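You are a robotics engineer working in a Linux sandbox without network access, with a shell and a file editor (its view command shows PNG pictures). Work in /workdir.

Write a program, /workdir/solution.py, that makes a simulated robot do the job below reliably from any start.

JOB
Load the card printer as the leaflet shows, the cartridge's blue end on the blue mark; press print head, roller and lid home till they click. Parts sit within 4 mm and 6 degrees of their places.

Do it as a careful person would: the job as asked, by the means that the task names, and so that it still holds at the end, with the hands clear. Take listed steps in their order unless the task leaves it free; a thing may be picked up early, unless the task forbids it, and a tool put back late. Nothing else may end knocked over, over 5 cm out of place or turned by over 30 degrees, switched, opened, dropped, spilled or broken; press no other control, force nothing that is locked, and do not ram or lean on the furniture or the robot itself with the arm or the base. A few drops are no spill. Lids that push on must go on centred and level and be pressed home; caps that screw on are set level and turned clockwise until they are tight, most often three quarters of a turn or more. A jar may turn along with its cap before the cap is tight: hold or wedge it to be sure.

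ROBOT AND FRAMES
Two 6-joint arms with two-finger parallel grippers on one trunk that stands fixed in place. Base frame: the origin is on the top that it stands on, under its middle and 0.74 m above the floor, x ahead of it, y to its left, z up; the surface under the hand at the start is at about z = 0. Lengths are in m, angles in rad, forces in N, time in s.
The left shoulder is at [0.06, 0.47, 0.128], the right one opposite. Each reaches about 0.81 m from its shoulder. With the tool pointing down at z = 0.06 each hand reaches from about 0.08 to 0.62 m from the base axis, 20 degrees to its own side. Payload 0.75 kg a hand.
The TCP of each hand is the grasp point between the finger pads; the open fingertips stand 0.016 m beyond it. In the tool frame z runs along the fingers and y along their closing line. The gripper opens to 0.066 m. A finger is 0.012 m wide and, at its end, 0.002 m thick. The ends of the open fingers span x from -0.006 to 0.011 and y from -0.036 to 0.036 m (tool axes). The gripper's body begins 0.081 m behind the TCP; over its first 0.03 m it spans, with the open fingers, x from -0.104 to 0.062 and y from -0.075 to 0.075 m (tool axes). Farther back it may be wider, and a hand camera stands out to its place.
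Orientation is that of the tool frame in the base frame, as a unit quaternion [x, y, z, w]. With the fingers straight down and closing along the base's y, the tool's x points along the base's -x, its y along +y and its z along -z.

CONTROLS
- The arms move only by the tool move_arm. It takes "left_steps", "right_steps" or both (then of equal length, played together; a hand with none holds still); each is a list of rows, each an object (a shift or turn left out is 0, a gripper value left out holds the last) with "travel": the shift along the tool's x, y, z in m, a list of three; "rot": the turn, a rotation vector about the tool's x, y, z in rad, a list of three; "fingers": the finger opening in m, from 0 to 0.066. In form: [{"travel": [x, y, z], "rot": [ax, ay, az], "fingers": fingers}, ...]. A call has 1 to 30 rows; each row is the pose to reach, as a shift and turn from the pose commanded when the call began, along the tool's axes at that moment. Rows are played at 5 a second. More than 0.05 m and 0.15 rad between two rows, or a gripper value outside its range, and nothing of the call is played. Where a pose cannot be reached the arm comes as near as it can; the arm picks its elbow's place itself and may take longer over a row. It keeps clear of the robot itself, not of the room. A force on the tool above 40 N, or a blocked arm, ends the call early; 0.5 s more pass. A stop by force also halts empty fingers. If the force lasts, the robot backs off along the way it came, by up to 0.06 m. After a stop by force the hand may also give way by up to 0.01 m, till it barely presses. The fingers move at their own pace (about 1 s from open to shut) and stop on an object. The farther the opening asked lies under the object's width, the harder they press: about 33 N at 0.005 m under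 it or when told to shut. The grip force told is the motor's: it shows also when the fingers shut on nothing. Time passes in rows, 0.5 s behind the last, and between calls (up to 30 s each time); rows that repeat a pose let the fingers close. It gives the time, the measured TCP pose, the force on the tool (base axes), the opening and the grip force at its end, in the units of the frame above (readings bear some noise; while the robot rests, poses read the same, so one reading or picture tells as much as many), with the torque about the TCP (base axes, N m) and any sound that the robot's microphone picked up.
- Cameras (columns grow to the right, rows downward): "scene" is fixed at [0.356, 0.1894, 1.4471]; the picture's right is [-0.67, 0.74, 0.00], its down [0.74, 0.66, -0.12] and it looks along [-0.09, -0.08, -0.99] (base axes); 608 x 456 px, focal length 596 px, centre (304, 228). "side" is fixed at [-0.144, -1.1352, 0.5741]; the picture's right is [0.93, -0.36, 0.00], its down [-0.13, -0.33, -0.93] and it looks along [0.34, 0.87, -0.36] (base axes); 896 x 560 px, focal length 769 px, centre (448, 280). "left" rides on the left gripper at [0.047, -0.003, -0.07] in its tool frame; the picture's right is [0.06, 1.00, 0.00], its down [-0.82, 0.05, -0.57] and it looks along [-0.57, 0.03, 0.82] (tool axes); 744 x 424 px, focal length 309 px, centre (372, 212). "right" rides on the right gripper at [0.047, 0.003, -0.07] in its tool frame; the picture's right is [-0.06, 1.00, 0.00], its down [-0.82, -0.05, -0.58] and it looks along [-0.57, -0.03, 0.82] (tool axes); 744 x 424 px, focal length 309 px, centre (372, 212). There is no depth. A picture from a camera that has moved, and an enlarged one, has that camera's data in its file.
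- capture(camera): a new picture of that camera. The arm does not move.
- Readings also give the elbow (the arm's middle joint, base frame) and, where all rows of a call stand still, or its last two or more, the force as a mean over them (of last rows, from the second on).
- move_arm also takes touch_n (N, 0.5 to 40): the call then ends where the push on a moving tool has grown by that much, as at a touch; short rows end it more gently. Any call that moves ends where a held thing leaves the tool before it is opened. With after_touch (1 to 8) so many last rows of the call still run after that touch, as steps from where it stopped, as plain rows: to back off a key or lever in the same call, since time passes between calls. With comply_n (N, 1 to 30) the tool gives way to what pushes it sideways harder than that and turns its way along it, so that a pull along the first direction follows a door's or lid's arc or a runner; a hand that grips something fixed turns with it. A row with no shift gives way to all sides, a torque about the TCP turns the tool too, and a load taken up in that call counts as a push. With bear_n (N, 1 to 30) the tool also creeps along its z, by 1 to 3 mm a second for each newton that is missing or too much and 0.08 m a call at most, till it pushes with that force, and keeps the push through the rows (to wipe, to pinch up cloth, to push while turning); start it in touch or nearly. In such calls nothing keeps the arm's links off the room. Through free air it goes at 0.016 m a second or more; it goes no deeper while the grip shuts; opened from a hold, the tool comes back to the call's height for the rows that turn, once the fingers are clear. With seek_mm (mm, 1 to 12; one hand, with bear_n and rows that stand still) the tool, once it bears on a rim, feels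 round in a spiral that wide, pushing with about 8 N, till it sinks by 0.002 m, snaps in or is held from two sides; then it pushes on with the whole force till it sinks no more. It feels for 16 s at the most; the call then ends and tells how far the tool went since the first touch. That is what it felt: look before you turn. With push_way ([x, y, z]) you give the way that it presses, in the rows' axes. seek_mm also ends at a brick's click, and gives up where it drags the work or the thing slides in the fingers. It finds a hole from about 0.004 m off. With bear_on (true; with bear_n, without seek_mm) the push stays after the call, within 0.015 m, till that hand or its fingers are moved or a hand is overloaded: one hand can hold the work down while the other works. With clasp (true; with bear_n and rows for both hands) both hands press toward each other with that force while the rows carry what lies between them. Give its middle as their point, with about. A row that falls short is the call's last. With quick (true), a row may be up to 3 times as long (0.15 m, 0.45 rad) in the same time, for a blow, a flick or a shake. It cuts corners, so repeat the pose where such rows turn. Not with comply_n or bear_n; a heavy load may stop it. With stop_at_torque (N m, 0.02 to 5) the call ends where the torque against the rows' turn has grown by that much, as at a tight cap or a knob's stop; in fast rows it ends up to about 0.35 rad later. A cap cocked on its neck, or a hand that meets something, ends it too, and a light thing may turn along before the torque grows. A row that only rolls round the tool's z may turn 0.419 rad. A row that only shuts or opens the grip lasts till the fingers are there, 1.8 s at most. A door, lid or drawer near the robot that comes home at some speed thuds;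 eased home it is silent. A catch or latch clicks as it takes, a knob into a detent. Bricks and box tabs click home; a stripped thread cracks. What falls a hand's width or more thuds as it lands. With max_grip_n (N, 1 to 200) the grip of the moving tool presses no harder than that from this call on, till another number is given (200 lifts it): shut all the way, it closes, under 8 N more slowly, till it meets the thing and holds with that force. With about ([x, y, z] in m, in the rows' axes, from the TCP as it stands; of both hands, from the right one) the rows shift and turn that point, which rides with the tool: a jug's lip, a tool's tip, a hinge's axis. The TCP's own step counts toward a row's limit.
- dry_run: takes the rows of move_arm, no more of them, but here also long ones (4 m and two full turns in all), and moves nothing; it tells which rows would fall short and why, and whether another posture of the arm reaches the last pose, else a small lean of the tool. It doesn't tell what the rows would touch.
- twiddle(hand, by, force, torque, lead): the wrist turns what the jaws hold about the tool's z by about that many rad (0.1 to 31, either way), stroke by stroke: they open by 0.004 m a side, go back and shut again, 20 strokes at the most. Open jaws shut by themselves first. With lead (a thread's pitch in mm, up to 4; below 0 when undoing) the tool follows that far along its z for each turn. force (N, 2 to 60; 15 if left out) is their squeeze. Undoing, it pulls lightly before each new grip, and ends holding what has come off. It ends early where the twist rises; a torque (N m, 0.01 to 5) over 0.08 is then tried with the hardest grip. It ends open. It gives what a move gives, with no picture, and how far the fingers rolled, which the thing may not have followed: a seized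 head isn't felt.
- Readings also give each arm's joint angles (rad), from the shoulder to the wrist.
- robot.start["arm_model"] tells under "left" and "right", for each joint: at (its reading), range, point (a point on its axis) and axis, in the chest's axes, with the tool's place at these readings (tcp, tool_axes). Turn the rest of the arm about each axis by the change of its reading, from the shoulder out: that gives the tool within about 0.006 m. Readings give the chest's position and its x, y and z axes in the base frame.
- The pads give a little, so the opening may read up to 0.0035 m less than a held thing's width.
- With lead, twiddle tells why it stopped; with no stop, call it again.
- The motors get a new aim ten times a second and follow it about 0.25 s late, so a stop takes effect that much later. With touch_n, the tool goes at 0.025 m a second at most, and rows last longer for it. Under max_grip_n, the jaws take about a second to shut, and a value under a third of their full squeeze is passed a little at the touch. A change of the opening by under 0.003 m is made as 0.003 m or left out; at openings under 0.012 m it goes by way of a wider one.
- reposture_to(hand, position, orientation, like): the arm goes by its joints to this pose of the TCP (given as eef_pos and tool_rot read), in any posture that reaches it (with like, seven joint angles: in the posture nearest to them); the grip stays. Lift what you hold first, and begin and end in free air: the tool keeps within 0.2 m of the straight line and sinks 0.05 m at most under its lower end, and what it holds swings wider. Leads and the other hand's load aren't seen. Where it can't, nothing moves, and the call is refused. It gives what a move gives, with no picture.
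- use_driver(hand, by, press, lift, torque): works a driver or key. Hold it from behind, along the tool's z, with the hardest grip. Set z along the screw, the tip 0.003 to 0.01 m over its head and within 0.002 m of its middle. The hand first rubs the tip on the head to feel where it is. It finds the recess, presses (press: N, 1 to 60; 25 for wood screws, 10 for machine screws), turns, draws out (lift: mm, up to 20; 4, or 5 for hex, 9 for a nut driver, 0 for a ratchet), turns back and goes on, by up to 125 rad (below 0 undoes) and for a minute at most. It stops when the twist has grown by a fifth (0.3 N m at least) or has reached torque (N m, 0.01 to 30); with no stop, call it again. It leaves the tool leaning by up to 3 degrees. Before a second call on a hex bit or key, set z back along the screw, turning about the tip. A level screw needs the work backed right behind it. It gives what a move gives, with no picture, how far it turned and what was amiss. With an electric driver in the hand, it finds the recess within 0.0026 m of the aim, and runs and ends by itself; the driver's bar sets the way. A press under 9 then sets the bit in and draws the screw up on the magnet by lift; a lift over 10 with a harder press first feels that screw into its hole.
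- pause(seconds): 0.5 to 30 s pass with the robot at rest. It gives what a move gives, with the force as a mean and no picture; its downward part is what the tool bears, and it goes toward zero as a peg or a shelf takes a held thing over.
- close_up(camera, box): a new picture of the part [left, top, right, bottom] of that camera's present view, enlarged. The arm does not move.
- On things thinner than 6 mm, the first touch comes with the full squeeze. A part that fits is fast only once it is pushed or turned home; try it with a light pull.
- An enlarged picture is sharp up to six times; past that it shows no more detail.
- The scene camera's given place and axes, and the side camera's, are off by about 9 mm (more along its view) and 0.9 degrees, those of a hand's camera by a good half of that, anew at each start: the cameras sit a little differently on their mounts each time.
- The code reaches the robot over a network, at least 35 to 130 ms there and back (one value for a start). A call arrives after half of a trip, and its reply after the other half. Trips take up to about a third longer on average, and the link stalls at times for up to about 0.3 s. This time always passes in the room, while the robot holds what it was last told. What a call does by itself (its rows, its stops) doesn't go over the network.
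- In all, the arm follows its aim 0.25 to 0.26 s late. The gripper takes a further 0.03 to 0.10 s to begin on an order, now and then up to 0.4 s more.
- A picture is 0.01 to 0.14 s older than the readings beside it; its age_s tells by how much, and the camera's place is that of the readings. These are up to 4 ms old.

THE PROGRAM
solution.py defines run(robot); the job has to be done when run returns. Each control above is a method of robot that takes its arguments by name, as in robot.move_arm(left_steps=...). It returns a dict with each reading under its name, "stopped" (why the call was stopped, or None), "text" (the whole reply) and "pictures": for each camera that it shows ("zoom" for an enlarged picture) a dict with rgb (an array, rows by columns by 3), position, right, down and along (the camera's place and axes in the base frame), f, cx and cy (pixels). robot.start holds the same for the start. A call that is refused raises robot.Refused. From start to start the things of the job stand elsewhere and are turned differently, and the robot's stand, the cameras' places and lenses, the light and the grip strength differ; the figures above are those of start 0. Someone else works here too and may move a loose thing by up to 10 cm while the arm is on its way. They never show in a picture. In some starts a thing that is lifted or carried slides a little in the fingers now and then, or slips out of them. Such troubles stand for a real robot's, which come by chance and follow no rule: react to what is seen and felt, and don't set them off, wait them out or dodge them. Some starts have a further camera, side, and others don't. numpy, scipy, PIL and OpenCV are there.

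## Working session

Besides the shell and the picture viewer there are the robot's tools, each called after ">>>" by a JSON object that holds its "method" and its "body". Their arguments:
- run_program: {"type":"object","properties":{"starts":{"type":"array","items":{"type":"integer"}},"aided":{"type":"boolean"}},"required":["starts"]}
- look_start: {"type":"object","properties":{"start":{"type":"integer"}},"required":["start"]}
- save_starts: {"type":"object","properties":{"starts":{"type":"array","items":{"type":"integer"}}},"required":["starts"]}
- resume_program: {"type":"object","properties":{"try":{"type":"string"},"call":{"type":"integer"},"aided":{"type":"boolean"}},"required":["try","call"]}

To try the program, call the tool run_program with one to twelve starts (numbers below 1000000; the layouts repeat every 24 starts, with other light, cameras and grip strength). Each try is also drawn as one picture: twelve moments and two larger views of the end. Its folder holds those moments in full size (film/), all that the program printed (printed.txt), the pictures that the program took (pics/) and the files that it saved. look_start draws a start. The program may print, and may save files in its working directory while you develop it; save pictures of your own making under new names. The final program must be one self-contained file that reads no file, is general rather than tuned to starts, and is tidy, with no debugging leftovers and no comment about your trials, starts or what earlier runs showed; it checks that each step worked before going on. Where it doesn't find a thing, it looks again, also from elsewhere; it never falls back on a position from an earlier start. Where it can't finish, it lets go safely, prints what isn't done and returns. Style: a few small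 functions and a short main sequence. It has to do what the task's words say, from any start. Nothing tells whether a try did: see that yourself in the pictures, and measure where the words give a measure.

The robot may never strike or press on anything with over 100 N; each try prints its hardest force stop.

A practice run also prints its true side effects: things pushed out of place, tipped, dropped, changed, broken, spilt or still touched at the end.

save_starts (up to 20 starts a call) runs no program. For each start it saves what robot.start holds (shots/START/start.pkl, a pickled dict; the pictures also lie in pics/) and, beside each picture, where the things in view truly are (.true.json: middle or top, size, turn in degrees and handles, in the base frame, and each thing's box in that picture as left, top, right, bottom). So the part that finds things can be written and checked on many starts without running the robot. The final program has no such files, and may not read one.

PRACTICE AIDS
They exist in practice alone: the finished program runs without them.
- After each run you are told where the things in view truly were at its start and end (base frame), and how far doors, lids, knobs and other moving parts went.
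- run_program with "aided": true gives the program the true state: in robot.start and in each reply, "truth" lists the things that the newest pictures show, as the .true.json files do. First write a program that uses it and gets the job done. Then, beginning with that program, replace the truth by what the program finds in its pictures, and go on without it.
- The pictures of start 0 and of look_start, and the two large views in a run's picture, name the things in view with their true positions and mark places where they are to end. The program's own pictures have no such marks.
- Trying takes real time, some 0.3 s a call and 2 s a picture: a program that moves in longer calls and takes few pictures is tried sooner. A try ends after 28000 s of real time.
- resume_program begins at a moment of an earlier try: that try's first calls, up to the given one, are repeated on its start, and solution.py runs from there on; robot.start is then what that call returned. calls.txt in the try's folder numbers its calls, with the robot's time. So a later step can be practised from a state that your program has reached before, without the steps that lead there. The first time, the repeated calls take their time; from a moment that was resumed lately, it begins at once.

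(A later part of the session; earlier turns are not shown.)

>>> {"method": "run_program", "body": {"starts": [622539,949280,909876,160204,68639,232601,337805], "aided": false}}

```text
start 622539: the program ran to its end; ended at 1136 s after 507 calls; force stops 1, the hardest at 54 N; side effects: none; picture: runs/048_start622539/film.png
truly, at the start (base frame, m): ribbon cartridge middle [0.561, 0.34, 0.031], turned 77.0 degrees; card hopper middle [0.116, -0.07, 0.028], turned 145.0 degrees; blank card pack middle [0.386, 0.304, 0.015], turned -64.0 degrees; card weight middle [0.487, 0.113, 0.017], turned 101.0 degrees; print head middle [0.168, 0.316, 0.012], turned -140.0 degrees; cleaning roller middle [0.599, 0.456, 0.01], turned 99.0 degrees; printer lid middle [0.444, -0.347, 0.028], turned 96.0 degrees; card printer middle [0.355, 0.035, 0.053], turned -90.0 degrees; card printer leaflet middle [0.634, 0.04, 0.133], turned -90.0 degrees
truly, at the end (base frame, m): ribbon cartridge middle [0.355, 0.12, 0.091], turned -90.0 degrees; card hopper middle [0.356, -0.076, 0.088], turned 90.0 degrees; blank card pack middle [0.356, -0.077, 0.079], turned -90.0 degrees; card weight middle [0.356, -0.076, 0.111], turned 90.0 degrees; print head middle [0.355, 0.12, 0.075], turned -90.0 degrees; printer lid middle [0.355, 0.1, 0.126], turned -90.0 degrees
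truly, parts that move: socket switch turns from -7 (shut) to 7 (open) degrees: -7 at the start, -7 to -7 on the way, -7 at the end; second socket switch turns from -7 (shut) to 7 (open) degrees: 7 at the start, 7 to 7 on the way, 7 at the end

start 949280: the program ran to its end; ended at 125 s after 46 calls; force stops 0; side effects: none; picture: runs/048_start949280/film.png
truly, at the start (base frame, m): ribbon cartridge middle [0.384, 0.211, 0.031], turned -18.0 degrees; card hopper middle [0.169, -0.117, 0.028], turned 91.0 degrees; blank card pack middle [0.195, 0.195, 0.015], turned -59.0 degrees; card weight middle [0.4, 0.332, 0.017], turned 16.0 degrees; print head middle [0.486, -0.078, 0.012], turned -20.0 degrees; cleaning roller middle [0.153, 0.047, 0.01], turned 15.0 degrees; printer lid middle [0.398, -0.387, 0.028], turned 169.0 degrees; card printer middle [0.355, -0.065, 0.053], turned -90.0 degrees; card printer leaflet middle [0.625, -0.045, 0.133], turned -90.0 degrees
truly, at the end (base frame, m): ribbon cartridge middle [0.384, 0.211, 0.031], turned -18.0 degrees; card hopper middle [0.169, -0.117, 0.028], turned 91.0 degrees; blank card pack middle [0.195, 0.195, 0.015], turned -59.0 degrees; card weight middle [0.4, 0.332, 0.017], turned 16.0 degrees; print head middle [0.466, -0.023, 0.01], turned -28.0 degrees; cleaning roller middle [0.153, 0.047, 0.01], turned 15.0 degrees; printer lid middle [0.398, -0.387, 0.028], turned 169.0 degrees
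Not loaded: head, roller, cartridge, lid, hopper, pack, weight (no hand can move the head).

start 909876: the program ran to its end; ended at 995 s after 428 calls; force stops 0; side effects: none; picture: runs/048_start909876/film.png
truly, at the start (base frame, m): ribbon cartridge middle [0.329, 0.295, 0.031], turned 166.0 degrees; card hopper middle [0.178, -0.229, 0.028], turned 36.0 degrees; blank card pack middle [0.152, 0.044, 0.015], turned 149.0 degrees; card weight middle [0.568, 0.328, 0.017], turned -153.0 degrees; print head middle [0.47, 0.191, 0.012], turned -10.0 degrees; cleaning roller middle [0.244, 0.496, 0.01], turned 148.0 degrees; printer lid middle [0.362, -0.442, 0.028], turned -31.0 degrees; card printer middle [0.355, -0.015, 0.053], turned -90.0 degrees; card printer leaflet middle [0.613, -0.037, 0.133], turned -87.0 degrees
truly, at the end (base frame, m): ribbon cartridge middle [0.355, 0.07, 0.091], turned -90.0 degrees; card hopper middle [0.355, -0.126, 0.088], turned -90.0 degrees; blank card pack middle [0.355, -0.125, 0.079], turned -90.0 degrees; card weight middle [0.356, -0.128, 0.111], turned 90.0 degrees; print head middle [0.355, 0.07, 0.075], turned 90.0 degrees; cleaning roller middle [0.355, -0.018, 0.082], turned 90.0 degrees; printer lid middle [0.355, 0.05, 0.126], turned -90.0 degrees

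start 160204: the program ran to its end; ended at 921 s after 386 calls; force stops 0; side effects: none; picture: runs/048_start160204/film.png
truly, at the start (base frame, m): ribbon cartridge middle [0.535, 0.224, 0.031], turned -109.0 degrees; card hopper middle [0.128, -0.118, 0.028], turned 34.0 degrees; blank card pack middle [0.377, 0.412, 0.015], turned -50.0 degrees; card weight middle [0.262, 0.215, 0.017], turned 5.0 degrees; print head middle [0.167, 0.144, 0.012], turned -135.0 degrees; cleaning roller middle [0.145, 0.018, 0.01], turned -49.0 degrees; printer lid middle [0.388, -0.465, 0.028], turned 109.0 degrees; card printer middle [0.305, -0.065, 0.053], turned -90.0 degrees; card printer leaflet middle [0.545, -0.087, 0.133], turned -89.0 degrees
truly, at the end (base frame, m): ribbon cartridge middle [0.305, 0.021, 0.091], turned -90.0 degrees; card hopper middle [0.306, -0.176, 0.088], turned 90.0 degrees; blank card pack middle [0.305, -0.175, 0.079], turned -90.0 degrees; card weight middle [0.307, -0.177, 0.111], turned 90.0 degrees; print head middle [0.305, 0.02, 0.075], turned 90.0 degrees; cleaning roller middle [0.305, -0.068, 0.082], turned 90.0 degrees; printer lid middle [0.305, 0.0, 0.126], turned -90.0 degrees

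start 68639: the program ran to its end; ended at 1040 s after 451 calls; force stops 0; side effects: none; picture: runs/048_start68639/film.png
truly, at the start (base frame, m): ribbon cartridge middle [0.014, 0.208, 0.031], turned -103.0 degrees; card hopper middle [0.104, -0.293, 0.028], turned 171.0 degrees; blank card pack middle [0.356, 0.189, 0.015], turned -6.0 degrees; card weight middle [0.208, 0.301, 0.017], turned 83.0 degrees; print head middle [0.379, -0.051, 0.012], turned 126.0 degrees; cleaning roller middle [0.233, 0.204, 0.01], turned 118.0 degrees; printer lid middle [0.474, -0.43, 0.028], turned 9.0 degrees; card printer middle [0.255, -0.065, 0.053], turned -90.0 degrees; card printer leaflet middle [0.534, -0.06, 0.133], turned -90.0 degrees
truly, at the end (base frame, m): ribbon cartridge middle [0.255, 0.02, 0.091], turned -90.0 degrees; card hopper middle [0.255, -0.176, 0.088], turned 90.0 degrees; blank card pack middle [0.254, -0.176, 0.079], turned 90.0 degrees; card weight middle [0.253, -0.176, 0.111], turned -90.0 degrees; cleaning roller middle [0.255, -0.068, 0.082], turned 91.0 degrees; printer lid middle [0.255, 0.0, 0.126], turned 90.0 degrees

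start 232601: the program ran to its end; ended at 1012 s after 426 calls; force stops 0; side effects: none; picture: runs/048_start232601/film.png
truly, at the start (base frame, m): ribbon cartridge middle [0.09, 0.196, 0.031], turned -61.0 degrees; card hopper middle [0.296, -0.251, 0.028], turned -18.0 degrees; blank card pack middle [0.411, 0.528, 0.015], turned 45.0 degrees; card weight middle [0.582, 0.37, 0.017], turned 170.0 degrees; print head middle [0.132, 0.044, 0.012], turned -28.0 degrees; cleaning roller middle [0.493, 0.095, 0.01], turned -172.0 degrees; printer lid middle [0.564, -0.304, 0.028], turned -36.0 degrees; card printer middle [0.355, 0.035, 0.053], turned -90.0 degrees; card printer leaflet middle [0.634, 0.04, 0.133], turned -90.0 degrees
truly, at the end (base frame, m): ribbon cartridge middle [0.355, 0.121, 0.091], turned -90.0 degrees; card hopper middle [0.356, -0.075, 0.088], turned 90.0 degrees; blank card pack middle [0.356, -0.075, 0.079], turned 90.0 degrees; card weight middle [0.355, -0.075, 0.111], turned 90.0 degrees; print head middle [0.355, 0.12, 0.075], turned -90.0 degrees; cleaning roller middle [0.355, 0.032, 0.082], turned 90.0 degrees; printer lid middle [0.355, 0.1, 0.126], turned 90.0 degrees

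start 337805: the program ran to its end; ended at 1065 s after 420 calls; force stops 0; side effects: none; picture: runs/048_start337805/film.png
truly, at the start (base frame, m): ribbon cartridge middle [0.299, 0.196, 0.031], turned -81.0 degrees; card hopper middle [0.174, -0.165, 0.028], turned -134.0 degrees; blank card pack middle [0.256, 0.334, 0.015], turned 153.0 degrees; card weight middle [0.398, 0.274, 0.017], turned 81.0 degrees; print head middle [0.163, -0.02, 0.012], turned -155.0 degrees; cleaning roller middle [0.179, 0.131, 0.01], turned -60.0 degrees; printer lid middle [0.274, -0.395, 0.028], turned 42.0 degrees; card printer leaflet middle [0.564, 0.069, 0.133], turned -94.0 degrees; card printer middle [0.355, -0.065, 0.053], turned -90.0 degrees
truly, at the end (base frame, m): ribbon cartridge middle [0.356, 0.02, 0.091], turned -90.0 degrees; card hopper middle [0.355, -0.176, 0.088], turned -90.0 degrees; blank card pack middle [0.354, -0.175, 0.079], turned -90.0 degrees; card weight middle [0.354, -0.175, 0.111], turned 92.0 degrees; print head middle [0.355, 0.02, 0.075], turned -90.0 degrees; cleaning roller middle [0.355, -0.068, 0.082], turned 90.0 degrees; printer lid middle [0.355, 0.0, 0.126], turned -90.0 degrees
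```

View /workdir/runs/048_start949280/film.png

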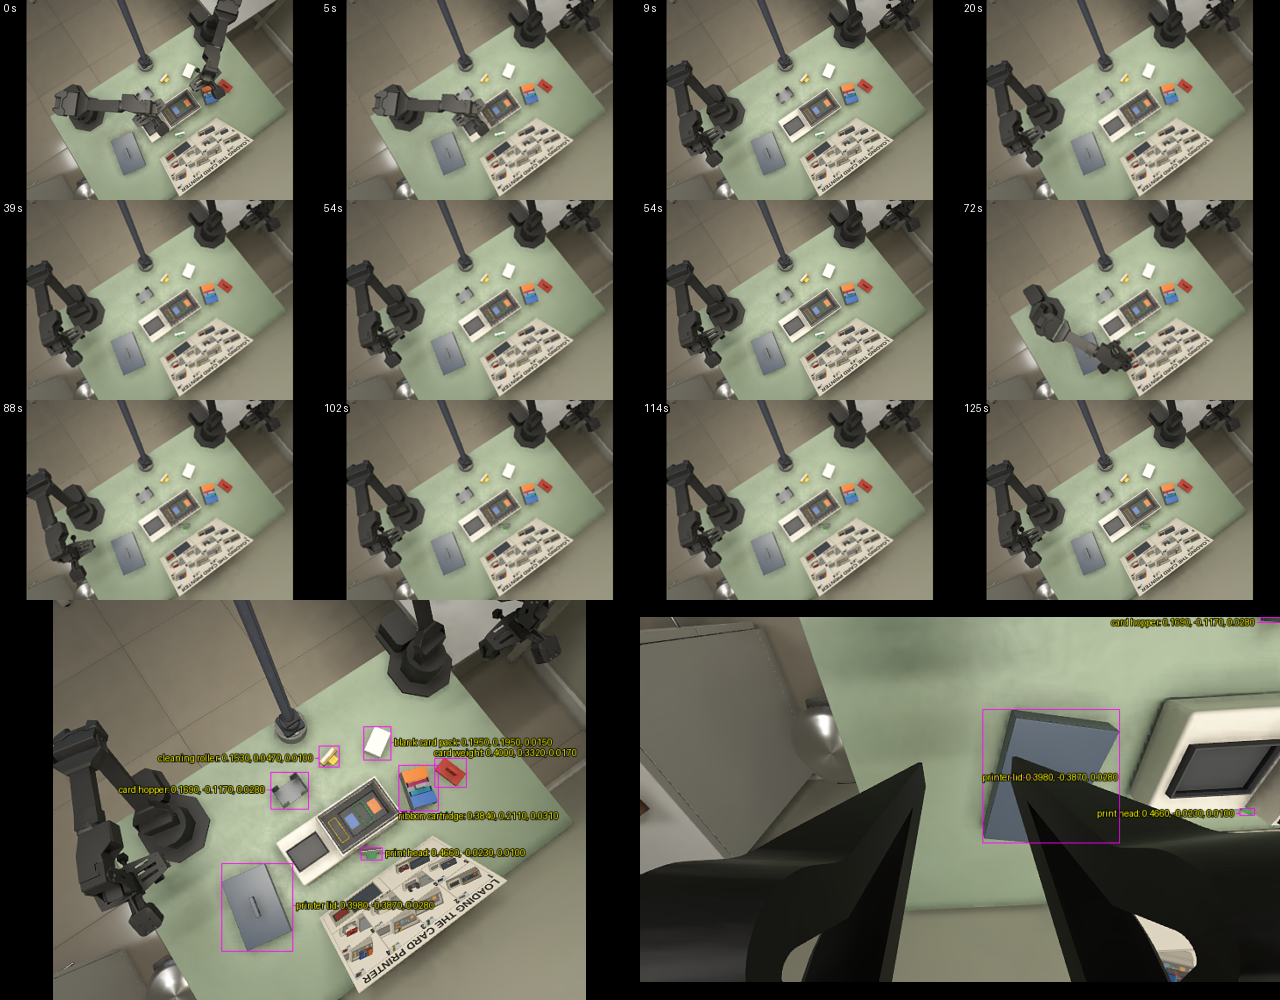

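```bash
cd /workdir; cp core.py cand_c.py; cat runs/048_start949280/calls.txt | tr '\n' ';'; ls runs/048_start949280/pics | grep png | tr '\n' ' '; echo; wc -l src/*
```

```text
1 0.1 s capture;2 0.2 s capture;3 0.5 s capture;4 5.3 s move_arm;5 9.4 s move_arm;6 9.4 s capture;7 14.6 s close_up;8 15.8 s close_up;9 16.8 s close_up;10 17.3 s close_up;11 18.0 s close_up;12 18.5 s close_up;13 19.1 s close_up;14 19.7 s close_up;15 20.4 s close_up;16 21.2 s close_up;17 21.6 s close_up;18 22.0 s close_up;19 22.6 s close_up;20 28.6 s move_arm;21 28.7 s capture;22 32.6 s move_arm;23 32.6 s capture;24 39.2 s move_arm;25 43.1 s move_arm;26 43.2 s capture;27 47.1 s move_arm;28 47.1 s capture;29 53.8 s move_arm;30 53.8 s capture;31 54.7 s capture;32 72.4 s move_arm;33 74.2 s move_arm;34 74.2 s capture;35 76.1 s move_arm;36 77.5 s move_arm;37 77.5 s capture;38 79.9 s move_arm;39 81.5 s move_arm;40 88.4 s move_arm;41 89.9 s move_arm;42 90.0 s capture;43 91.2 s close_up;44 102.3 s close_up;45 114.2 s close_up;46 125.4 s close_up;000_left.png 000_right.png 000_scene.png 000_side.png 001_scene.png 002_left.png 003_right.png 007_scene.png 008_zoom.png 010_zoom.png 011_zoom.png 012_zoom.png 013_zoom.png 014_zoom.png 015_zoom.png 016_zoom.png 018_zoom.png 019_zoom.png 020_zoom.png 021_zoom.png 022_zoom.png 025_left.png 027_left.png 031_right.png 034_right.png 037_scene.png 038_scene.png 042_right.png 046_right.png 052_scene.png 053_zoom.png 054_zoom.png 056_zoom.png 058_zoom.png 
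run 034/035: mis-seat injection recovered (src_ok4, cand_b.py). cf2.py = confirm replay. used starts also 36-43,47
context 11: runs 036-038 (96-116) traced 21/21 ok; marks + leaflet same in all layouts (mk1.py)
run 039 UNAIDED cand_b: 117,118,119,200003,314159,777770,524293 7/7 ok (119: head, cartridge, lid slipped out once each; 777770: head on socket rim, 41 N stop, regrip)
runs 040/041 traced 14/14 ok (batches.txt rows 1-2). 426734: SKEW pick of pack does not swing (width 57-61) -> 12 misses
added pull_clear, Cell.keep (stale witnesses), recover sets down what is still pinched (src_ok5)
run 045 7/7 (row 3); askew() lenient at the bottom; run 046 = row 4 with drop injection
  151 src/a_geometry.py
  260 src/b_shapes.py
  246 src/c_vision.py
   93 src/d_belief.py
  110 src/e_arm.py
  370 src/f_look.py
  263 src/g_plan.py
  376 src/h_task.py
 1869 total
```

```bash
cd /workdir; cat src/g_plan.py
```

```text
# ---------------------------------------------------------------- planning

Grasp = collections.namedtuple('Grasp', 'part hand tool thickness opening cost skews')
Move = collections.namedtuple('Move', 'grasp pick goal last')
Seat = collections.namedtuple('Seat', 'holder pose depth grip clicks')

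# The parts in the leaflet's order: what takes each, where, how deep it goes in, the grip it bears, whether it clicks.
SEATS = {
    'head': Seat('printer', shift(0, HEAD_Y * MM, FLOOR * MM) @ turn(2, 90 * DEG), 7.2 * MM, 200, True),
    'roller': Seat('printer', shift(0, ROLLER_Y * MM, FLOOR * MM) @ turn(2, 90 * DEG), 7.2 * MM, 200, True),
    'cartridge': Seat('printer', shift(0, HEAD_Y * MM, FLOOR * MM), 11.4 * MM, 200, False),
    'lid': Seat('printer', shift(0, BAY * MM, 98.5 * MM), 6.5 * MM, 200, True),
    'hopper': Seat('printer', shift(0, TRAY_Y * MM, 60.3 * MM), 11.7 * MM, 22, False),
    'pack': Seat('hopper', shift(z=3 * MM), 53 * MM, 20, False),
    'weight': Seat('hopper', shift(z=33 * MM), 23 * MM, 200, False),
}

# Where each can be held: the axis that the pads close along, their place and the thickness there (mm), and a cost.
CLOSING = {'x': turn(2, 90 * DEG) @ DOWN, 'y': DOWN, 'z': turn(0, -90 * DEG) @ DOWN}
HANDLES = {
    'head': [('x', (0, 0, 17), 12, 0), ('x', (0, 0, 22), 12, 0.4), ('x', (0, 20, 4.5), 24, 1),
             ('y', (0, 0, 23.5), 28, 0.2), ('y', (0, 0, 27), 28, 0.7), ('y', (0, 0, 4.5), 60, 1.5),
             ('z', (0, 0, 14.5), 29, 0.2), ('z', (0, 27, 7.1), 14.2, 0.8)],
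    'roller': [('x', (0, 0, 30), 12, 0), ('x', (0, 0, 35), 12, 0.3), ('x', (0, 29, 17), 20, 1.2),
               ('x', (0, 31, 8), 20, 1.5), ('y', (0, 0, 31), 28, 0), ('y', (0, 0, 35), 28, 0.15),
               ('y', (0, 0, 39), 28, 0.4), ('z', (0, 29, 10.9), 21.8, 1.2)],
    'cartridge': [('y', (0, 0, 49), 12, 0), ('x', (0, 0, 49), 34, 0), ('y', (0, 0, 54), 12, 0.3),
                  ('x', (0, 0, 54), 34, 0.3), ('x', (36.5, 0, 6), 3, 1.5), ('z', (34, 45, 20.5), 41, 2)],
    'lid': [('x', (0, 0, 40), 12, 0), ('x', (0, 0, 45), 12, 0.3), ('x', (66, 0, 13), 4, 1), ('x', (66, 60, 13), 4, 2),
            ('y', (0, 0, 44), 60, 2), ('y', (0, 102, 13), 4, 1.5), ('y', (45, 102, 13), 4, 2),
            ('z', (60, 0, 16), 32, 2)],
    'hopper': [('y', (0, 45.5, 39), 3, 0), ('y', (10, 45.5, 44), 3, 0.5), ('x', (29.5, 31, 44), 3, 1),
               ('x', (0, 35, 12), 62, 2.5), ('z', (21, 0, 1.5), 3, 1)],
    'pack': [('x', (0, 0, 17), 54, 0), ('x', (0, 28, 16), 54, 1),
             ('z', (16, 0, 15), 30, 0.7), ('z', (15, 30, 15), 30, 1)],
    'weight': [('x', (0, 0, 19), 12, 0), ('x', (0, 8, 24), 12, 0.4), ('x', (0, 32, 5), 52, 1),
               ('y', (0, 0, 19), 36, 0), ('y', (0, 0, 24), 36, 0.3), ('y', (0, 0, 29), 36, 0.7),
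               ('z', (18, 0, 5), 10, 1), ('z', (0, 33, 5), 10, 1.2)],
}
LIFT, BACK = 0.065, shift(z=-0.06)
# In a tight place the hand may come in askew; a narrow part then swings into line with the pads as they close.
SKEWS = [(PAD @ turn(0, roll * DEG) @ turn(2, spin * DEG) @ shift(z=-abs(roll) / 6 * MM) @ inv(PAD),
          abs(roll) / 6 + abs(spin) / 12) for roll in (0, -12, 12) for spin in (0, -20, 20)]
EASE = np.array([0.2, 0.2, 0.6, 0.3, 0.3, 0.3])
TABLE, WALL = np.array([[(-2, -2, -0.5), (2, 2, 0)]]), np.array([[(0, -2, 0), (2, 2, 2.)]])
BULK = {name: shape.boxes for name, shape in SHAPES.items()}
BULK['leaflet'] = MM * np.array([[(-153, -213, -200), (153, 213, 3)]])


def cloud(piece, pitch):
    """Points all through a piece of eight corners."""
    points = piece.reshape(2, 2, 2, 3)
    for axis in range(3):
        a, b = np.moveaxis(points, axis, 0)
        points = np.linspace(a, b, 2 + int(norm(b - a, axis=-1).max() / pitch), axis=axis)
    return points.reshape(-1, 3)


@functools.cache
def hand_cloud(mm, load=None, pitch=0.008):
    """Points of the fingers, the hand, the forearm and a load, each group with the clearance that it should have."""
    return [(np.vstack([cloud(piece, pitch) for piece in finger_pieces(mm * MM)]), 0.008),
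            (np.vstack([cloud(piece, 0.02) for piece in HAND]), 0.018), (cloud(LIMBS[2][1], 0.035), 0.03),
            (cloud(box_corners(SHAPES[load]), 0.02) if load else np.zeros((0, 3)), 0.012)]


def distances(obstacles, points, far=0.06):
    least = np.full(len(points), far)
    for back, boxes in obstacles:
        p = apply(back, points)
        k = np.flatnonzero(((p > boxes.min((0, 1)) - far) & (p < boxes.max((0, 1)) + far)).all(1))
        least[k] = np.minimum(least[k], np.maximum(boxes[:, :1] - p[k], p[k] - boxes[:, 1:]).max(2).min(0))
    return least


def obstacles_but(cell, *names):
    things = [(inv(cell.belief.pose(name)), BULK[name]) for name in cell.known(*names)]
    return [(EYE, ROOM.boxes), (shift(-cell.top[1, 0]), WALL)] + things


def clearance(cell, obstacles, hand, q, width, load=None):
    """How much room the arm has at a posture: 1 is enough, 0 is a touch."""
    belief = cell.belief
    frames = [belief.local[hand + ' base'] @ F for F in links(SIDE[hand], q + belief.offsets[hand])]
    places = frames[-1], frames[-1], frames[2], frames[-1] @ belief.local.get(load, EYE)
    own = [(inv(frames[i]), piece[None, [0, -1]]) for i, piece in LIMBS[:2]]
    return min(distances(obstacles + own * (F is not frames[2]), apply(F, points)).min(initial=1) / wanted
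               for F, (points, wanted) in zip(places, hand_cloud(round(width / MM), load)))


@functools.cache
def grasps_of(name):
    """All ways to take a part by a handle without touching the rest of it. Each part is the same turned half round."""
    grasps = {}
    for axis, (x, y, z), thickness, cost in HANDLES[name]:
        opening = min(round(OPEN / MM), thickness + 18)
        margin = min(2.5, (opening - thickness) / 2)

        def clear(T, *widths):
            return all(distances([(T, BULK[name])], points, 0.003).min() > (margin - 0.6) * MM
                       for mm in widths for points, _ in hand_cloud(mm, None, 0.004)[:2])

        for side, tilt, flip in itertools.product({y, -y} if x else {y}, range(0, 360, 10), (0, np.pi)):
            tool = shift(x * MM, side * MM, z * MM) @ CLOSING[axis] @ turn(1, tilt * DEG) @ turn(2, flip) @ inv(PAD)
            if clear(tool, opening, (opening + thickness) / 2 + margin, thickness + 2 * margin):
                skews = [extra if clear(tool @ skew, opening) else np.inf for skew, extra in SKEWS]
                for T, hand in itertools.product((tool, turn(2, np.pi) @ tool), SIDE):
                    grasps[(hand, *T.round(5).flat)] = Grasp(name, hand, T, thickness * MM, opening * MM, cost, skews)
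    return list(grasps.values())


def stops(T):
    """The tool's poses at a grasp, lifted from it, and drawn back from it."""
    return T, shift(z=LIFT) @ T, T @ BACK


def room_to_work(cell, obstacles, grasp, T):
    """The least clearance while a hand comes to tool pose T, grips and lifts."""
    return min(clearance(cell, obstacles, grasp.hand, cell.belief.posture(grasp.hand, V), width)
               for V, width in zip((T, *stops(T)), (grasp.thickness, grasp.opening, grasp.thickness, grasp.opening)))


def lean(T):
    return np.arccos(-T[..., 2, 2].clip(-1, 1))


def strain(cell, hand, T, opening, leeway=0.):
    """The cost of working at each tool pose in T, for being near the joints' limits or the table, or leaning."""
    cost, k = np.full(len(T), np.inf), np.flatnonzero(lean(T) < (75 + 100 * leeway) * DEG)
    body, tips = ((T[k, 2, :3] @ np.vstack(pieces).T).min(1) + T[k, 2, 3] + 0.1 * leeway
                  for pieces in (HAND, finger_pieces(opening)))
    k, body = k[(body > 0.008) & (tips > 0.001)], body[(body > 0.008) & (tips > 0.001)]
    q = cell.belief.posture(hand, np.array(stops(T[k])))
    margin = np.minimum(q - LOWEST, HIGHEST - q) / EASE
    cramp = ((1 - margin).clip(0) ** 2).sum(2).T @ [1.5, 0.5, 0.5]
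    cost[k] = cramp + lean(T[k]) ** 2 + 3 * (1 - body / 0.02).clip(0) ** 2
    cost[k[margin.min((0, 2)) < -2 * leeway]] = np.inf
    return cost


def free_spots(cell, name, rests):
    """Poses on the table at which a part can be put down, and a cost for how cramped, far off or unsteady each is."""
    pitch, low = 0.005, np.array([-0.2, -0.7, 0.01])
    ground = low + pitch * np.moveaxis(np.mgrid[:200, :280, :1], 0, -1)[:, :, 0]
    free = distances(obstacles_but(cell, name), ground.reshape(-1, 3), 0.15).reshape(ground.shape[:2])
    free = np.minimum(free, np.minimum(ground[..., :2] - cell.top[0], cell.top[1] - ground[..., :2]).min(2))
    grid, spots = level_grid(np.arange(0.07, 0.54, 0.02), np.arange(-0.48, 0.49, 0.02)).reshape(-1, 3), []
    way = norm(grid - cell.belief.pose(name)[:3, 3], axis=1)
    for (rest, rarity), a in itertools.product(rests, range(0, 360 // len(twins(name, EYE)), 30)):
        T = turn(2, a * DEG) @ rest
        under = np.round((grid[:, None] + apply(T, cloud(box_corners(SHAPES[name]), 0.04)) - low) / pitch).astype(int)
        room = free[under[..., 0], under[..., 1]].min(1)
        while room[k := room.argmax()] > 0.02:
            spots.append((shift(*grid[k]) @ T, 0.012 / min(room[k], 0.12) + 0.4 * way[k] + 30 * rarity))
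            room[norm(grid - grid[k], axis=1) < 0.05] = 0
    return [pose for pose, _ in spots], np.array([cost for _, cost in spots])


def resting_place(cell, hand, name, opening):
    """Where the part in this hand is best put down; at worst it goes down as it hangs."""
    local, obstacles = cell.belief.local[name], obstacles_but(cell, name)
    spots, cost = free_spots(cell, name, RESTS[name] + [(lying(name, DOWN @ local), 0.2)])
    tools = spots @ inv(local)
    cost += strain(cell, hand, tools, opening) + 1.5 * norm(tools[:, :3, 3] - cell.belief.pose(hand)[:3, 3], axis=1)
    for k in np.argsort(cost)[:np.isfinite(cost).sum()]:
        if all(clearance(cell, obstacles, hand, cell.belief.posture(hand, T), opening) > 0.6 for T in stops(tools[k])):
            return spots[k]
    raise Hopeless(f'there is no room for the {name}')


def teetering(name):
    """Poses on an edge from which a part drops upright when it is let go."""
    size = SHAPES[name].bounds()[1]
    return [(lying(name, turn(axis, share * np.arctan2(size[1 - axis], 0.4 * size[2]))), share / 10)
            for axis in (0, 1) for share in (0.35, 0.65)]


def cheapest_moves(cost, final):
    """The cheapest chain of (pose, grasp) for picks and placings, from a first pose to one with a final cost.

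    Also gives for each first pose and grasp the cost of the best chain that begins so.
    """
    n, to_go, before = len(SKEWS), final, None
    while not np.array_equal(to_go, before):
        placed = (cost[n:] + to_go[n:, None]).min(0) + 1.5
        before, to_go = to_go, np.minimum(final, (cost + placed).min(1))
    chain, pose = [], to_go[:n].argmin()
    while to_go[pose] < final[pose]:
        grasp = (cost[pose] + placed).argmin()
        chain += [(pose, grasp), (pose := n + (cost[n:, grasp] + to_go[n:]).argmin(), grasp)]
    return chain, cost[:n] + placed


def plan(cell, name, failures):
    """How to take a part, and where to put it next: its seat, or a spot from which that can be reached."""
    here, grasps, obstacles, n = cell.belief.pose(name), grasps_of(name), obstacles_but(cell, name), len(SKEWS)
    seats = twins(name, cell.belief.pose(SEATS[name].holder) @ SEATS[name].pose)
    spots, spot_costs = free_spots(cell, name, [rest for rest in RESTS[name] if rest[1] <= STEADY * (here[2, 2] < 0.9)])
    edges, edge_costs = free_spots(cell, name, teetering(name) if here[2, 2] < 0.9 else [])
    poses, ends = np.array([here] * n + seats + spots + edges), n + np.arange(len(seats))
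    final = np.float32([np.inf] * n + [0] * len(seats) + [np.inf] * len(spots) + [11] * len(edges))

    def tools(grasp):
        T = poses @ grasp.tool
        T[:n] @= np.array([skew for skew, _ in SKEWS])
        return T

    def costs(grasp):
        T = tools(grasp)
        blame = sum(blame for failed, blame in failures
                    if failed.hand == grasp.hand and near(failed.tool, grasp.tool, 3, 15))
        cost = strain(cell, grasp.hand, T, grasp.opening) + grasp.cost / 2 + blame
        cost[ends] = 2 * cost[ends] + (lean(T[ends]) / (32 * DEG)) ** 4
        return np.float32(cost + np.r_[grasp.skews, [0] * len(seats), spot_costs, edge_costs])

    cost, checked = np.array([costs(grasp) for grasp in grasps]).T, set()
    while True:
        chain, totals = cheapest_moves(cost, final)
        if checked.issuperset(chain):
            break
        best = np.argsort(totals, axis=None)[:12 + len(checked)]
        firsts = [divmod(k, len(grasps)) for k in best if totals.flat[k] < np.inf]
        for pose, k in set(chain + firsts) - checked:
            room = room_to_work(cell, obstacles, grasps[k], tools(grasps[k])[pose])
            cost[pose, k] += 3 * max(0, 1 - room) ** 2 if room > 0.25 else np.inf
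            checked.add((pose, k))
    if not chain:
        return None
    (start, k), (goal, _) = chain[:2]
    return Move(grasps[k], grasps[k].tool @ SKEWS[start][0], poses[goal], goal in ends)


def travel(cell, arm, T):
    """Take the tool to T, over and round all that is in the way; a load is carried no higher than it has to be."""
    belief, hand, load = cell.belief, arm.hand, cell.load_of(arm.hand)
    obstacles, shoulder = obstacles_but(cell, load) + [(EYE, TABLE)], np.array([0.06, 0.47 * arm.side])
    a, b = arm.goal, belief.posture(hand, T).clip(LOWEST, HIGHEST)

    def via(share, height, reach, floor=True):
        V = belief.tool(hand, a + share * (b - a))
        out = V[:2, 3] - shoulder
        V[:3, 3] = *(shoulder + unit(out) * np.clip(norm(out), 0.2, reach)), max(V[2, 3] * floor, height)
        return belief.posture(hand, V).clip(LOWEST, HIGHEST)

    def risk(path):
        postures = [q for a, b in itertools.pairwise(path) for q in strides(arm.side, a, b, 0.03)]
        return sum(0.02 + 0.25 * bool(load) * tool_pose(arm.side, q)[2, 3]
                   + max(0, 1.8 - clearance(cell, obstacles, hand, q, arm.width, load)) ** 3 for q in postures)

    levels = ((0.13, 0.6), (0.16, 0.58), (0.19, 0.56), (0.22, 0.53), (0.25, 0.5), (0.3, 0.42), (0.3, 0.3))
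    paths = [[a, b]] + [[a, via(0, *level), via(1, *level), b] for level in levels]
    if load:
        low = belief.tool(hand, a)[2, 3], 0.6, False
        paths += [[a, via(share / 2, *low), via(share, *low), via(share + 0.15, *level), via(1, *level), b]
                  for share in (0.35, 0.6, 0.8) for level in levels[:5]]
    arm.follow([q for q in min(paths, key=risk)[1:] for _ in range(2)])


def park(cell, *arms):
    for arm in arms:
        T = shift(0.22, 0.5 * arm.side, 0.28) @ DOWN
        if norm(gap(cell.belief.tool(arm.hand, arm.goal), T)[:3]) > 0.03:
            travel(cell, arm, T)
```

```bash
cd /workdir && cat src/h_task.py
```

```text
# ---------------------------------------------------------------- the job

# Where the left hand looks around from (the right one mirrors it): x, y, heading and lean.
LOOKOUTS = [(0.2, 0.25, -30, 10), (0.25, 0.12, -70, 5), (0.3, 0.42, 0, 0), (0.2, 0.5, -90, 0), (0.42, 0.33, -90, 5),
            (0.36, 0.25, -170, 0), (0.3, 0.25, 80, 0)]


def use(cell, hand):
    """The arm of that hand, with the other one out of its way."""
    park(cell, cell.arms['left' if hand == 'right' else 'right'])
    return cell.arms[hand]


def look_around(cell, lookouts, *wanted):
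    for hand, side in SIDE.items():
        for x, y, heading, tilt in lookouts:
            T = shift(x, y * side, 0.27) @ turn(2, heading * side * DEG) @ turn(1, -tilt * DEG) @ DOWN
            travel(cell, use(cell, hand), T)
            cell.look(hand, *wanted)


def find(cell, *wanted):
    """Search from one place after another till none of these things is lost; for others, look once from above."""
    for k, lookout in enumerate(LOOKOUTS):
        if cell.lost.intersection(wanted if k else SHAPES):
            park(cell, *cell.arms.values())
            cell.look('scene', *SHAPES)
        if cell.lost.intersection(wanted):
            look_around(cell, [lookout], *wanted)
        for name in cell.lost.intersection(wanted, SEATS):
            if name in cell.known() or k > 3:
                cell.dropped.setdefault(name, [])
    return cell.lost.isdisjoint(wanted)


def look_at(cell, arm, name):
    """Whether the hand's camera sees the part; for a dropped one, all ways that it may lie are weighed anew."""
    cell.lost |= cell.dropped.keys() & {name}
    return name in cell.look(arm.hand, name)


def draw_near(cell, name, witnesses):
    """Bring a hand's camera close to a part, on another side than these views. Gives its arm, if one gets there."""
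    shape, obstacles = SHAPES[name], obstacles_but(cell, name)
    middle = apply(cell.belief.pose(name), shape.bounds().mean(0))
    sides = [unit(witness.pose[:3, 3] - middle) for witness in witnesses]

    def cost(hand, T):
        eye, room = (T @ cell.mounts[hand])[:3, 3], clearance(cell, obstacles, hand, cell.belief.posture(hand, T), OPEN)
        hidden = distances(obstacles, np.linspace(eye, middle, 40)).min() < 0
        alike = max((side @ unit(eye - middle) for side in sides), default=0)
        return 0.5 * strain(cell, hand, T[None], OPEN)[0] + 10 * max(0, 1.5 - room) + 3 * hidden + 4 * alike

    ahead = inv(shift(*[0.047, 0, -0.07] + (0.11 + 1.5 * shape.bounds().max()) * np.array([-0.42, 0, 0.91])))
    poses = [shift(*middle) @ turn(2, heading * DEG) @ turn(1, tilt * DEG) @ DOWN @ ahead
             for heading in range(0, 360, 20) for tilt in (-25, 0, 25)]
    price, hand, T = min(((cost(hand, T), hand, T) for hand in SIDE for T in poses), key=lambda item: item[0])
    if price < 12:
        arm = use(cell, hand)
        arm.grip(OPEN)
        travel(cell, arm, T)
        return arm


def confirm(cell, arm, name):
    """Look from two sides at a part that was let go in its place, and see whether another pose there fits it better."""
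    witnesses = [cell.witness(arm.hand, name)]
    if arm := draw_near(cell, name, witnesses):
        witnesses.append(cell.witness(arm.hand, name))
    seat = cell.belief.pose(name)
    rests = RESTS[name] if name == 'pack' else RESTS[name][:1]  # The pack also fits into the hopper on its side.
    starts = [(seat, spreads(1.5, 1.5))] + [(seat @ centred(name, rest), 1.5 * FALLEN) for rest, _ in rests]
    fits = [testimony(witnesses[::order], T, covariance(T, sigma)) for T, sigma in starts for order in (1, -1)]
    score, T = max(fits, key=lambda fit: fit[0] + 0.03 * near(fit[1], seat, 4, 4.5))
    if not (in_place := near(T, seat, 4, 4.5)):
        cell.belief.put(name, None, T, FALLEN / 2)
    cell.sight(name, witnesses[-1].view)
    if score < (GOOD if in_place else 0.58) or not near(T, seat, 25, 20):
        cell.lose(name)


def seat_near(cell, name, T):
    """The part's pose in its holder when it is seated, whichever way round is nearer to pose T."""
    return min(twins(name, SEATS[name].pose), key=lambda S: norm(gap(cell.belief.pose(SEATS[name].holder) @ S, T)))


def seated(cell, name):
    """Whether the part is known to sit in its place; if so, it is from then on kept as a part of its holder."""
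    belief, seat = cell.belief, SEATS[name]
    if name in cell.lost or seat.clicks and name not in cell.clicked:
        return False
    M, doubt = belief.expect(name, seat.holder)
    off = abs(gap(seat_near(cell, name, belief.pose(name)), M)) + np.sqrt(np.diag(doubt))
    if (off > spreads((4, 4, 3.5), 4.5)).any():
        return False
    belief.put(name, seat.holder, M, spreads(0.8, 0.8))
    return True


def fallen(cell, name):
    """Note that a part is somewhere under where it was last thought to be."""
    T, obstacles = cell.belief.pose(name), obstacles_but(cell, name) + [(EYE, TABLE)]
    points = apply(T, cloud(box_corners(SHAPES[name]) * [0.85, 0.85, 1], 0.005))
    T = shift(z=-next(h for h in itertools.count(0, 0.002) if distances(obstacles, points - [0, 0, h]).min() < 0)) @ T
    cell.belief.put(name, None, *((rested(name, T), RESTING) if on_table(T) else (T, FALLEN)))
    cell.lose(name)


def next_move(cell, name, failures):
    """Find a part and plan for it; a dropped one needs two witnesses, and more if there seems no way to move it."""
    for looks in range(5):
        if not find(cell, 'printer', name):
            raise Hopeless('nowhere to be seen: ' + ', '.join(cell.lost.intersection(['printer', name])))
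        if name not in cell.dropped or len(cell.dropped[name]) > 1 or looks > 1:
            move = plan(cell, name, failures)
            if move:
                return move
            cell.dropped.setdefault(name, [])
        if arm := draw_near(cell, name, cell.dropped[name]):
            look_at(cell, arm, name)
    raise Hopeless(f'no hand can move the {name}')


def reach_for(cell, name, failures):
    """Bring a hand over a part, till it is seen where the plan has it and nothing else has been moved."""
    for attempt in range(5):
        move = next_move(cell, name, failures)
        arm, planned, lost = use(cell, move.grasp.hand), cell.belief.pose(name), set(cell.lost)
        arm.grip(OPEN)
        try:
            if move.last:
                travel(cell, arm, shift(z=LIFT) @ move.goal @ move.grasp.tool)
                cell.look(arm.hand)
            travel(cell, arm, planned @ move.pick @ BACK)
        except Trouble:
            failures.append((move.grasp, 4))
            continue
        cell.belief.loosen(name, spreads((3, 3, 0.7), (0.3, 0.3, 2)), inv(planned) @ shift(*planned[:3, 3]))
        if not look_at(cell, arm, name):
            cell.lost.add(name)
            failures.append((move.grasp, 0.3))
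        elif near(planned, cell.belief.pose(name), 12, 8) and (cell.lost <= lost or attempt > 1):
            return arm, move
    raise Trouble(f'the {name} is not where it was seen')


def pull_clear(cell, arm, name, T):
    """Slide a part that is pinched askew, with the tool at T, over the table to where there is more room."""
    pose, obstacles = cell.belief.pose(name), obstacles_but(cell, name)
    points = apply(pose, cloud(box_corners(SHAPES[name]), 0.01))

    def room(step):
        return min(distances(obstacles, apply(step, points)).min() / 0.008,
                   room_to_work(cell, obstacles, arm.grasp, step @ T))

    step = max([EYE] + circle(0.025), key=room)
    arm.line(step @ T, 5 * MM, free=False)
    cell.belief.put(name, None, step @ pose, RESTING)


def pick_up(cell, arm, name, move):
    belief, grasp, arm.grasp = cell.belief, move.grasp, move.grasp
    arm.grip(grasp.opening)
    arm.line(belief.pose(name) @ move.pick @ shift(z=-0.025))
    if name not in cell.look(arm.hand):
        raise Trouble(f'the {name} has gone', 0.3)
    T = belief.pose(name) @ move.pick
    arm.settle(T, 1.5 * MM, T @ shift(z=-0.028))
    miss = untwist(inv(belief.pose(arm.hand) @ PAD) @ T @ PAD)
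    if norm(miss[:3]) > 5 * MM:
        raise Trouble(f'the fingers do not get round the {name}')
    arm.grip(0., max_grip_n=SEATS[name].grip)
    if not arm.holds(grasp.thickness):
        if arm.width > grasp.thickness and not near(move.pick, grasp.tool, 1, 1) and on_table(belief.pose(name)):
            pull_clear(cell, arm, name, T)
        raise Trouble(f'the fingers do not close squarely on the {name}')
    cell.hold(name, arm, PAD @ twist(miss * [1, 0, 1, 0, 1, 0]) @ inv(PAD) @ inv(grasp.tool))
    cell.clicked.discard(name)
    cell.dropped.pop(name, None)
    cell.lost_at.pop(name, None)
    arm.line(shift(z=LIFT) @ T)


class Carry:
    """A part in a hand, on its way to a pose in its holder (None: on the table)."""

    def __init__(self, cell, arm, holder, goal):
        self.cell, self.arm, self.holder, self.goal = cell, arm, holder, goal
        self.belief, self.grasp, self.name, self.aside = cell.belief, arm.grasp, arm.grasp.part, EYE

    def target(self):
        return self.aside @ self.belief.pose(self.holder) @ self.goal

    def tool(self, height):
        """The tool's pose at which the part is so high above its target."""
        return shift(z=height) @ self.target() @ inv(self.belief.local[self.name])

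    def off(self):
        return gap(self.target(), self.belief.pose(self.name))

    def check(self):
        """See that the part is still held, how it sits, and that the hand can put it down like that."""
        cell, arm = self.cell, self.arm
        if not arm.holds(self.grasp.thickness):
            raise Trouble(f'the {self.name} has slipped out', SLIP)
        cell.look(arm.hand)
        if norm(untwist(self.belief.local[self.name] @ self.grasp.tool)[3:]) > 5 * DEG:
            T, obstacles = self.tool(0), obstacles_but(cell, self.name)
            room = clearance(cell, obstacles, arm.hand, self.belief.posture(arm.hand, T), arm.width)
            if room < 0 or np.isinf(strain(cell, arm.hand, T[None], arm.width, 0.1)[0]):
                raise Trouble(f'the {self.name} has turned in the fingers', 0.5)

    def arrive(self, height):
        self.check()
        travel(self.cell, self.arm, self.tool(max(LIFT, height + 0.01)))
        self.check()
        self.arm.line(self.tool(height))
        self.check()

    def let_go(self, pose, sigma):
        self.arm.follow([self.arm.q] * 2, free=False)
        self.arm.grip(self.grasp.opening)
        self.belief.put(self.name, self.holder, pose, sigma)
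        self.arm.line(self.belief.pose(self.arm.hand) @ BACK)
        self.arm.grasp = None

    def set_down(self):
        """Lower the part till the table holds the hand back, let go, and see how it has come to rest."""
        self.arrive(16 * MM)
        for height in np.arange(6, -15, -4) * MM:
            self.arm.line(self.tool(height), 3 * MM, free=False)
            if self.off()[2] > height + (3.5 if height > 0 else 2) * MM:
                break
        self.let_go(rested(self.name, self.belief.pose(self.name)), spreads((2, 2, 0.2), (0.1, 0.1, 3)))
        self.cell.lost |= {self.name}.intersection(SMALL)
        if rarity_of(self.name, self.goal) > USUAL:
            self.cell.lose(self.name)
        self.cell.look(self.arm.hand, self.name)

    def line_up(self, height):
        for _ in range(3):
            self.arm.settle(self.tool(height), 0.8 * MM, self.tool(height + 8 * MM))
            self.check()
            off = self.off()
            if abs(off[2] - height) < 2 * MM and norm(off[:2]) < 1.2 * MM and norm(off[3:]) < 1.5 * DEG:
                break

    def askew(self):
        """Whether the part has tipped. All the way down, its holder hides much of it and the tilt is less sure."""
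        return norm(self.off()[3:5]) > (3.5 if self.off()[2] > 2 * MM else 6) * DEG

    def sinks_to(self, height):
        """Lower the part, feeling round where it catches. If it tips, the next try aims away from its high side."""
        for radius in (0, 2 * MM, 3.5 * MM):
            T = self.tool(height - MM)
            if radius:
                self.arm.follow([self.belief.posture(self.arm.hand, S @ T) for S in circle(radius) + [EYE]], free=False)
            else:
                self.arm.line(T, 3 * MM, free=False)
            if self.arm.clicked:
                return True
            self.check()
            if self.askew():
                self.aside = shift(*1.5 * MM * unit(np.cross(self.off()[3:], [0, 0, 1]))) @ self.aside
                return False
            if self.off()[2] < height + 3 * MM:
                return True
        return False

    def press(self):
        """Push down harder and harder till it clicks, or the robot stops the push."""
        with contextlib.suppress(Trouble):
            for force in (8, 14, 20, 25, 30, 35, 40):
                if not self.arm.clicked:
                    T = self.tool(self.off()[2] - MM)
                    self.arm.follow([self.belief.posture(self.arm.hand, T)] * 3, force, free=False)
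        return self.arm.clicked

    def goes_in(self, seat):
        self.line_up(seat.depth + 4 * MM)
        if seat.clicks:
            self.sinks_to(0)
            return self.arm.clicked or not self.askew() and self.press()
        return self.sinks_to(max(0, seat.depth - 12 * MM)) and (seat.depth < 12 * MM or self.sinks_to(0))

    def insert(self):
        seat, self.arm.clicked = SEATS[self.name], False
        self.arrive(seat.depth + 0.012)
        for _ in range(3):
            if self.goes_in(seat):
                break
            self.arm.line(self.tool(seat.depth + 0.012))
            self.check()
        else:
            raise Trouble(f'the {self.name} does not go in')
        if seat.clicks:
            self.cell.clicked.add(self.name)
            self.let_go(self.goal, spreads(0.6, 0.6))
            self.cell.look(self.arm.hand)
        else:
            self.let_go(self.goal, spreads(1.5, 2))
            confirm(self.cell, self.arm, self.name)


def recover(cell, arm):
    """Get the hand empty and clear, and its part back on the table if it is still held."""
    grasp, name = arm.grasp, arm.grasp.part
    arm.follow([arm.q] * 8, free=False)
    if cell.load_of(arm.hand) and arm.width > grasp.thickness / 2:
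        arm.grasp = grasp._replace(thickness=arm.width + GIVE)
        arm.line(shift(z=LIFT) @ cell.belief.pose(arm.hand))
        return Carry(cell, arm, None, resting_place(cell, arm.hand, name, grasp.opening)).set_down()
    if cell.load_of(arm.hand):
        fallen(cell, name)
    cell.lose(name)
    arm.grip(max(grasp.opening, arm.width))
    if cell.belief.pose(arm.hand)[2, 3] < 0.2:
        arm.line(cell.belief.pose(arm.hand) @ BACK)
    arm.grasp = None


def load(cell, name):
    """Move a part, and move it again, till it is seen in its place."""
    failures = []
    for _ in range(25):
        try:
            for arm in cell.busy():
                recover(cell, arm)
            if seated(cell, name):
                return
            arm, move = reach_for(cell, name, failures)
            if seated(cell, name):
                return
            pick_up(cell, arm, name, move)
            if move.last:
                Carry(cell, arm, SEATS[name].holder, seat_near(cell, name, move.goal)).insert()
            else:
                Carry(cell, arm, None, move.goal).set_down()
                failures.append((move.grasp, SLIP))
        except Trouble as trouble:
            failures += [(arm.grasp, trouble.blame) for arm in cell.busy()]
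    raise Hopeless(f'the {name} does not go into its place')


def survey(cell):
    for hand in SIDE:
        cell.picture(hand)
    park(cell, *cell.arms.values())
    cell.look('scene', *SHAPES)
    look_around(cell, LOOKOUTS[:2], *SHAPES)
    find(cell, *SHAPES)
    park(cell, *cell.arms.values())
    cell.look('scene', *SHAPES)
    if not cell.lost and not cell.dropped:
        cell.note_clutter()


def withdraw(cell):
    """Put down what is still held, and take both hands away."""
    for _ in range(3):
        with contextlib.suppress(Trouble, Hopeless, cell.robot.Refused):
            for arm in cell.busy():
                recover(cell, arm)
            return park(cell, *cell.arms.values())


def run(robot):
    cell, to_load = Cell(robot), list(SEATS)
    try:
        survey(cell)
        while to_load:
            load(cell, to_load[0])
            to_load.pop(0)
    except (Trouble, Hopeless, robot.Refused) as reason:
        print(f'Not loaded: {", ".join(to_load)} ({reason}).')
    withdraw(cell)
```

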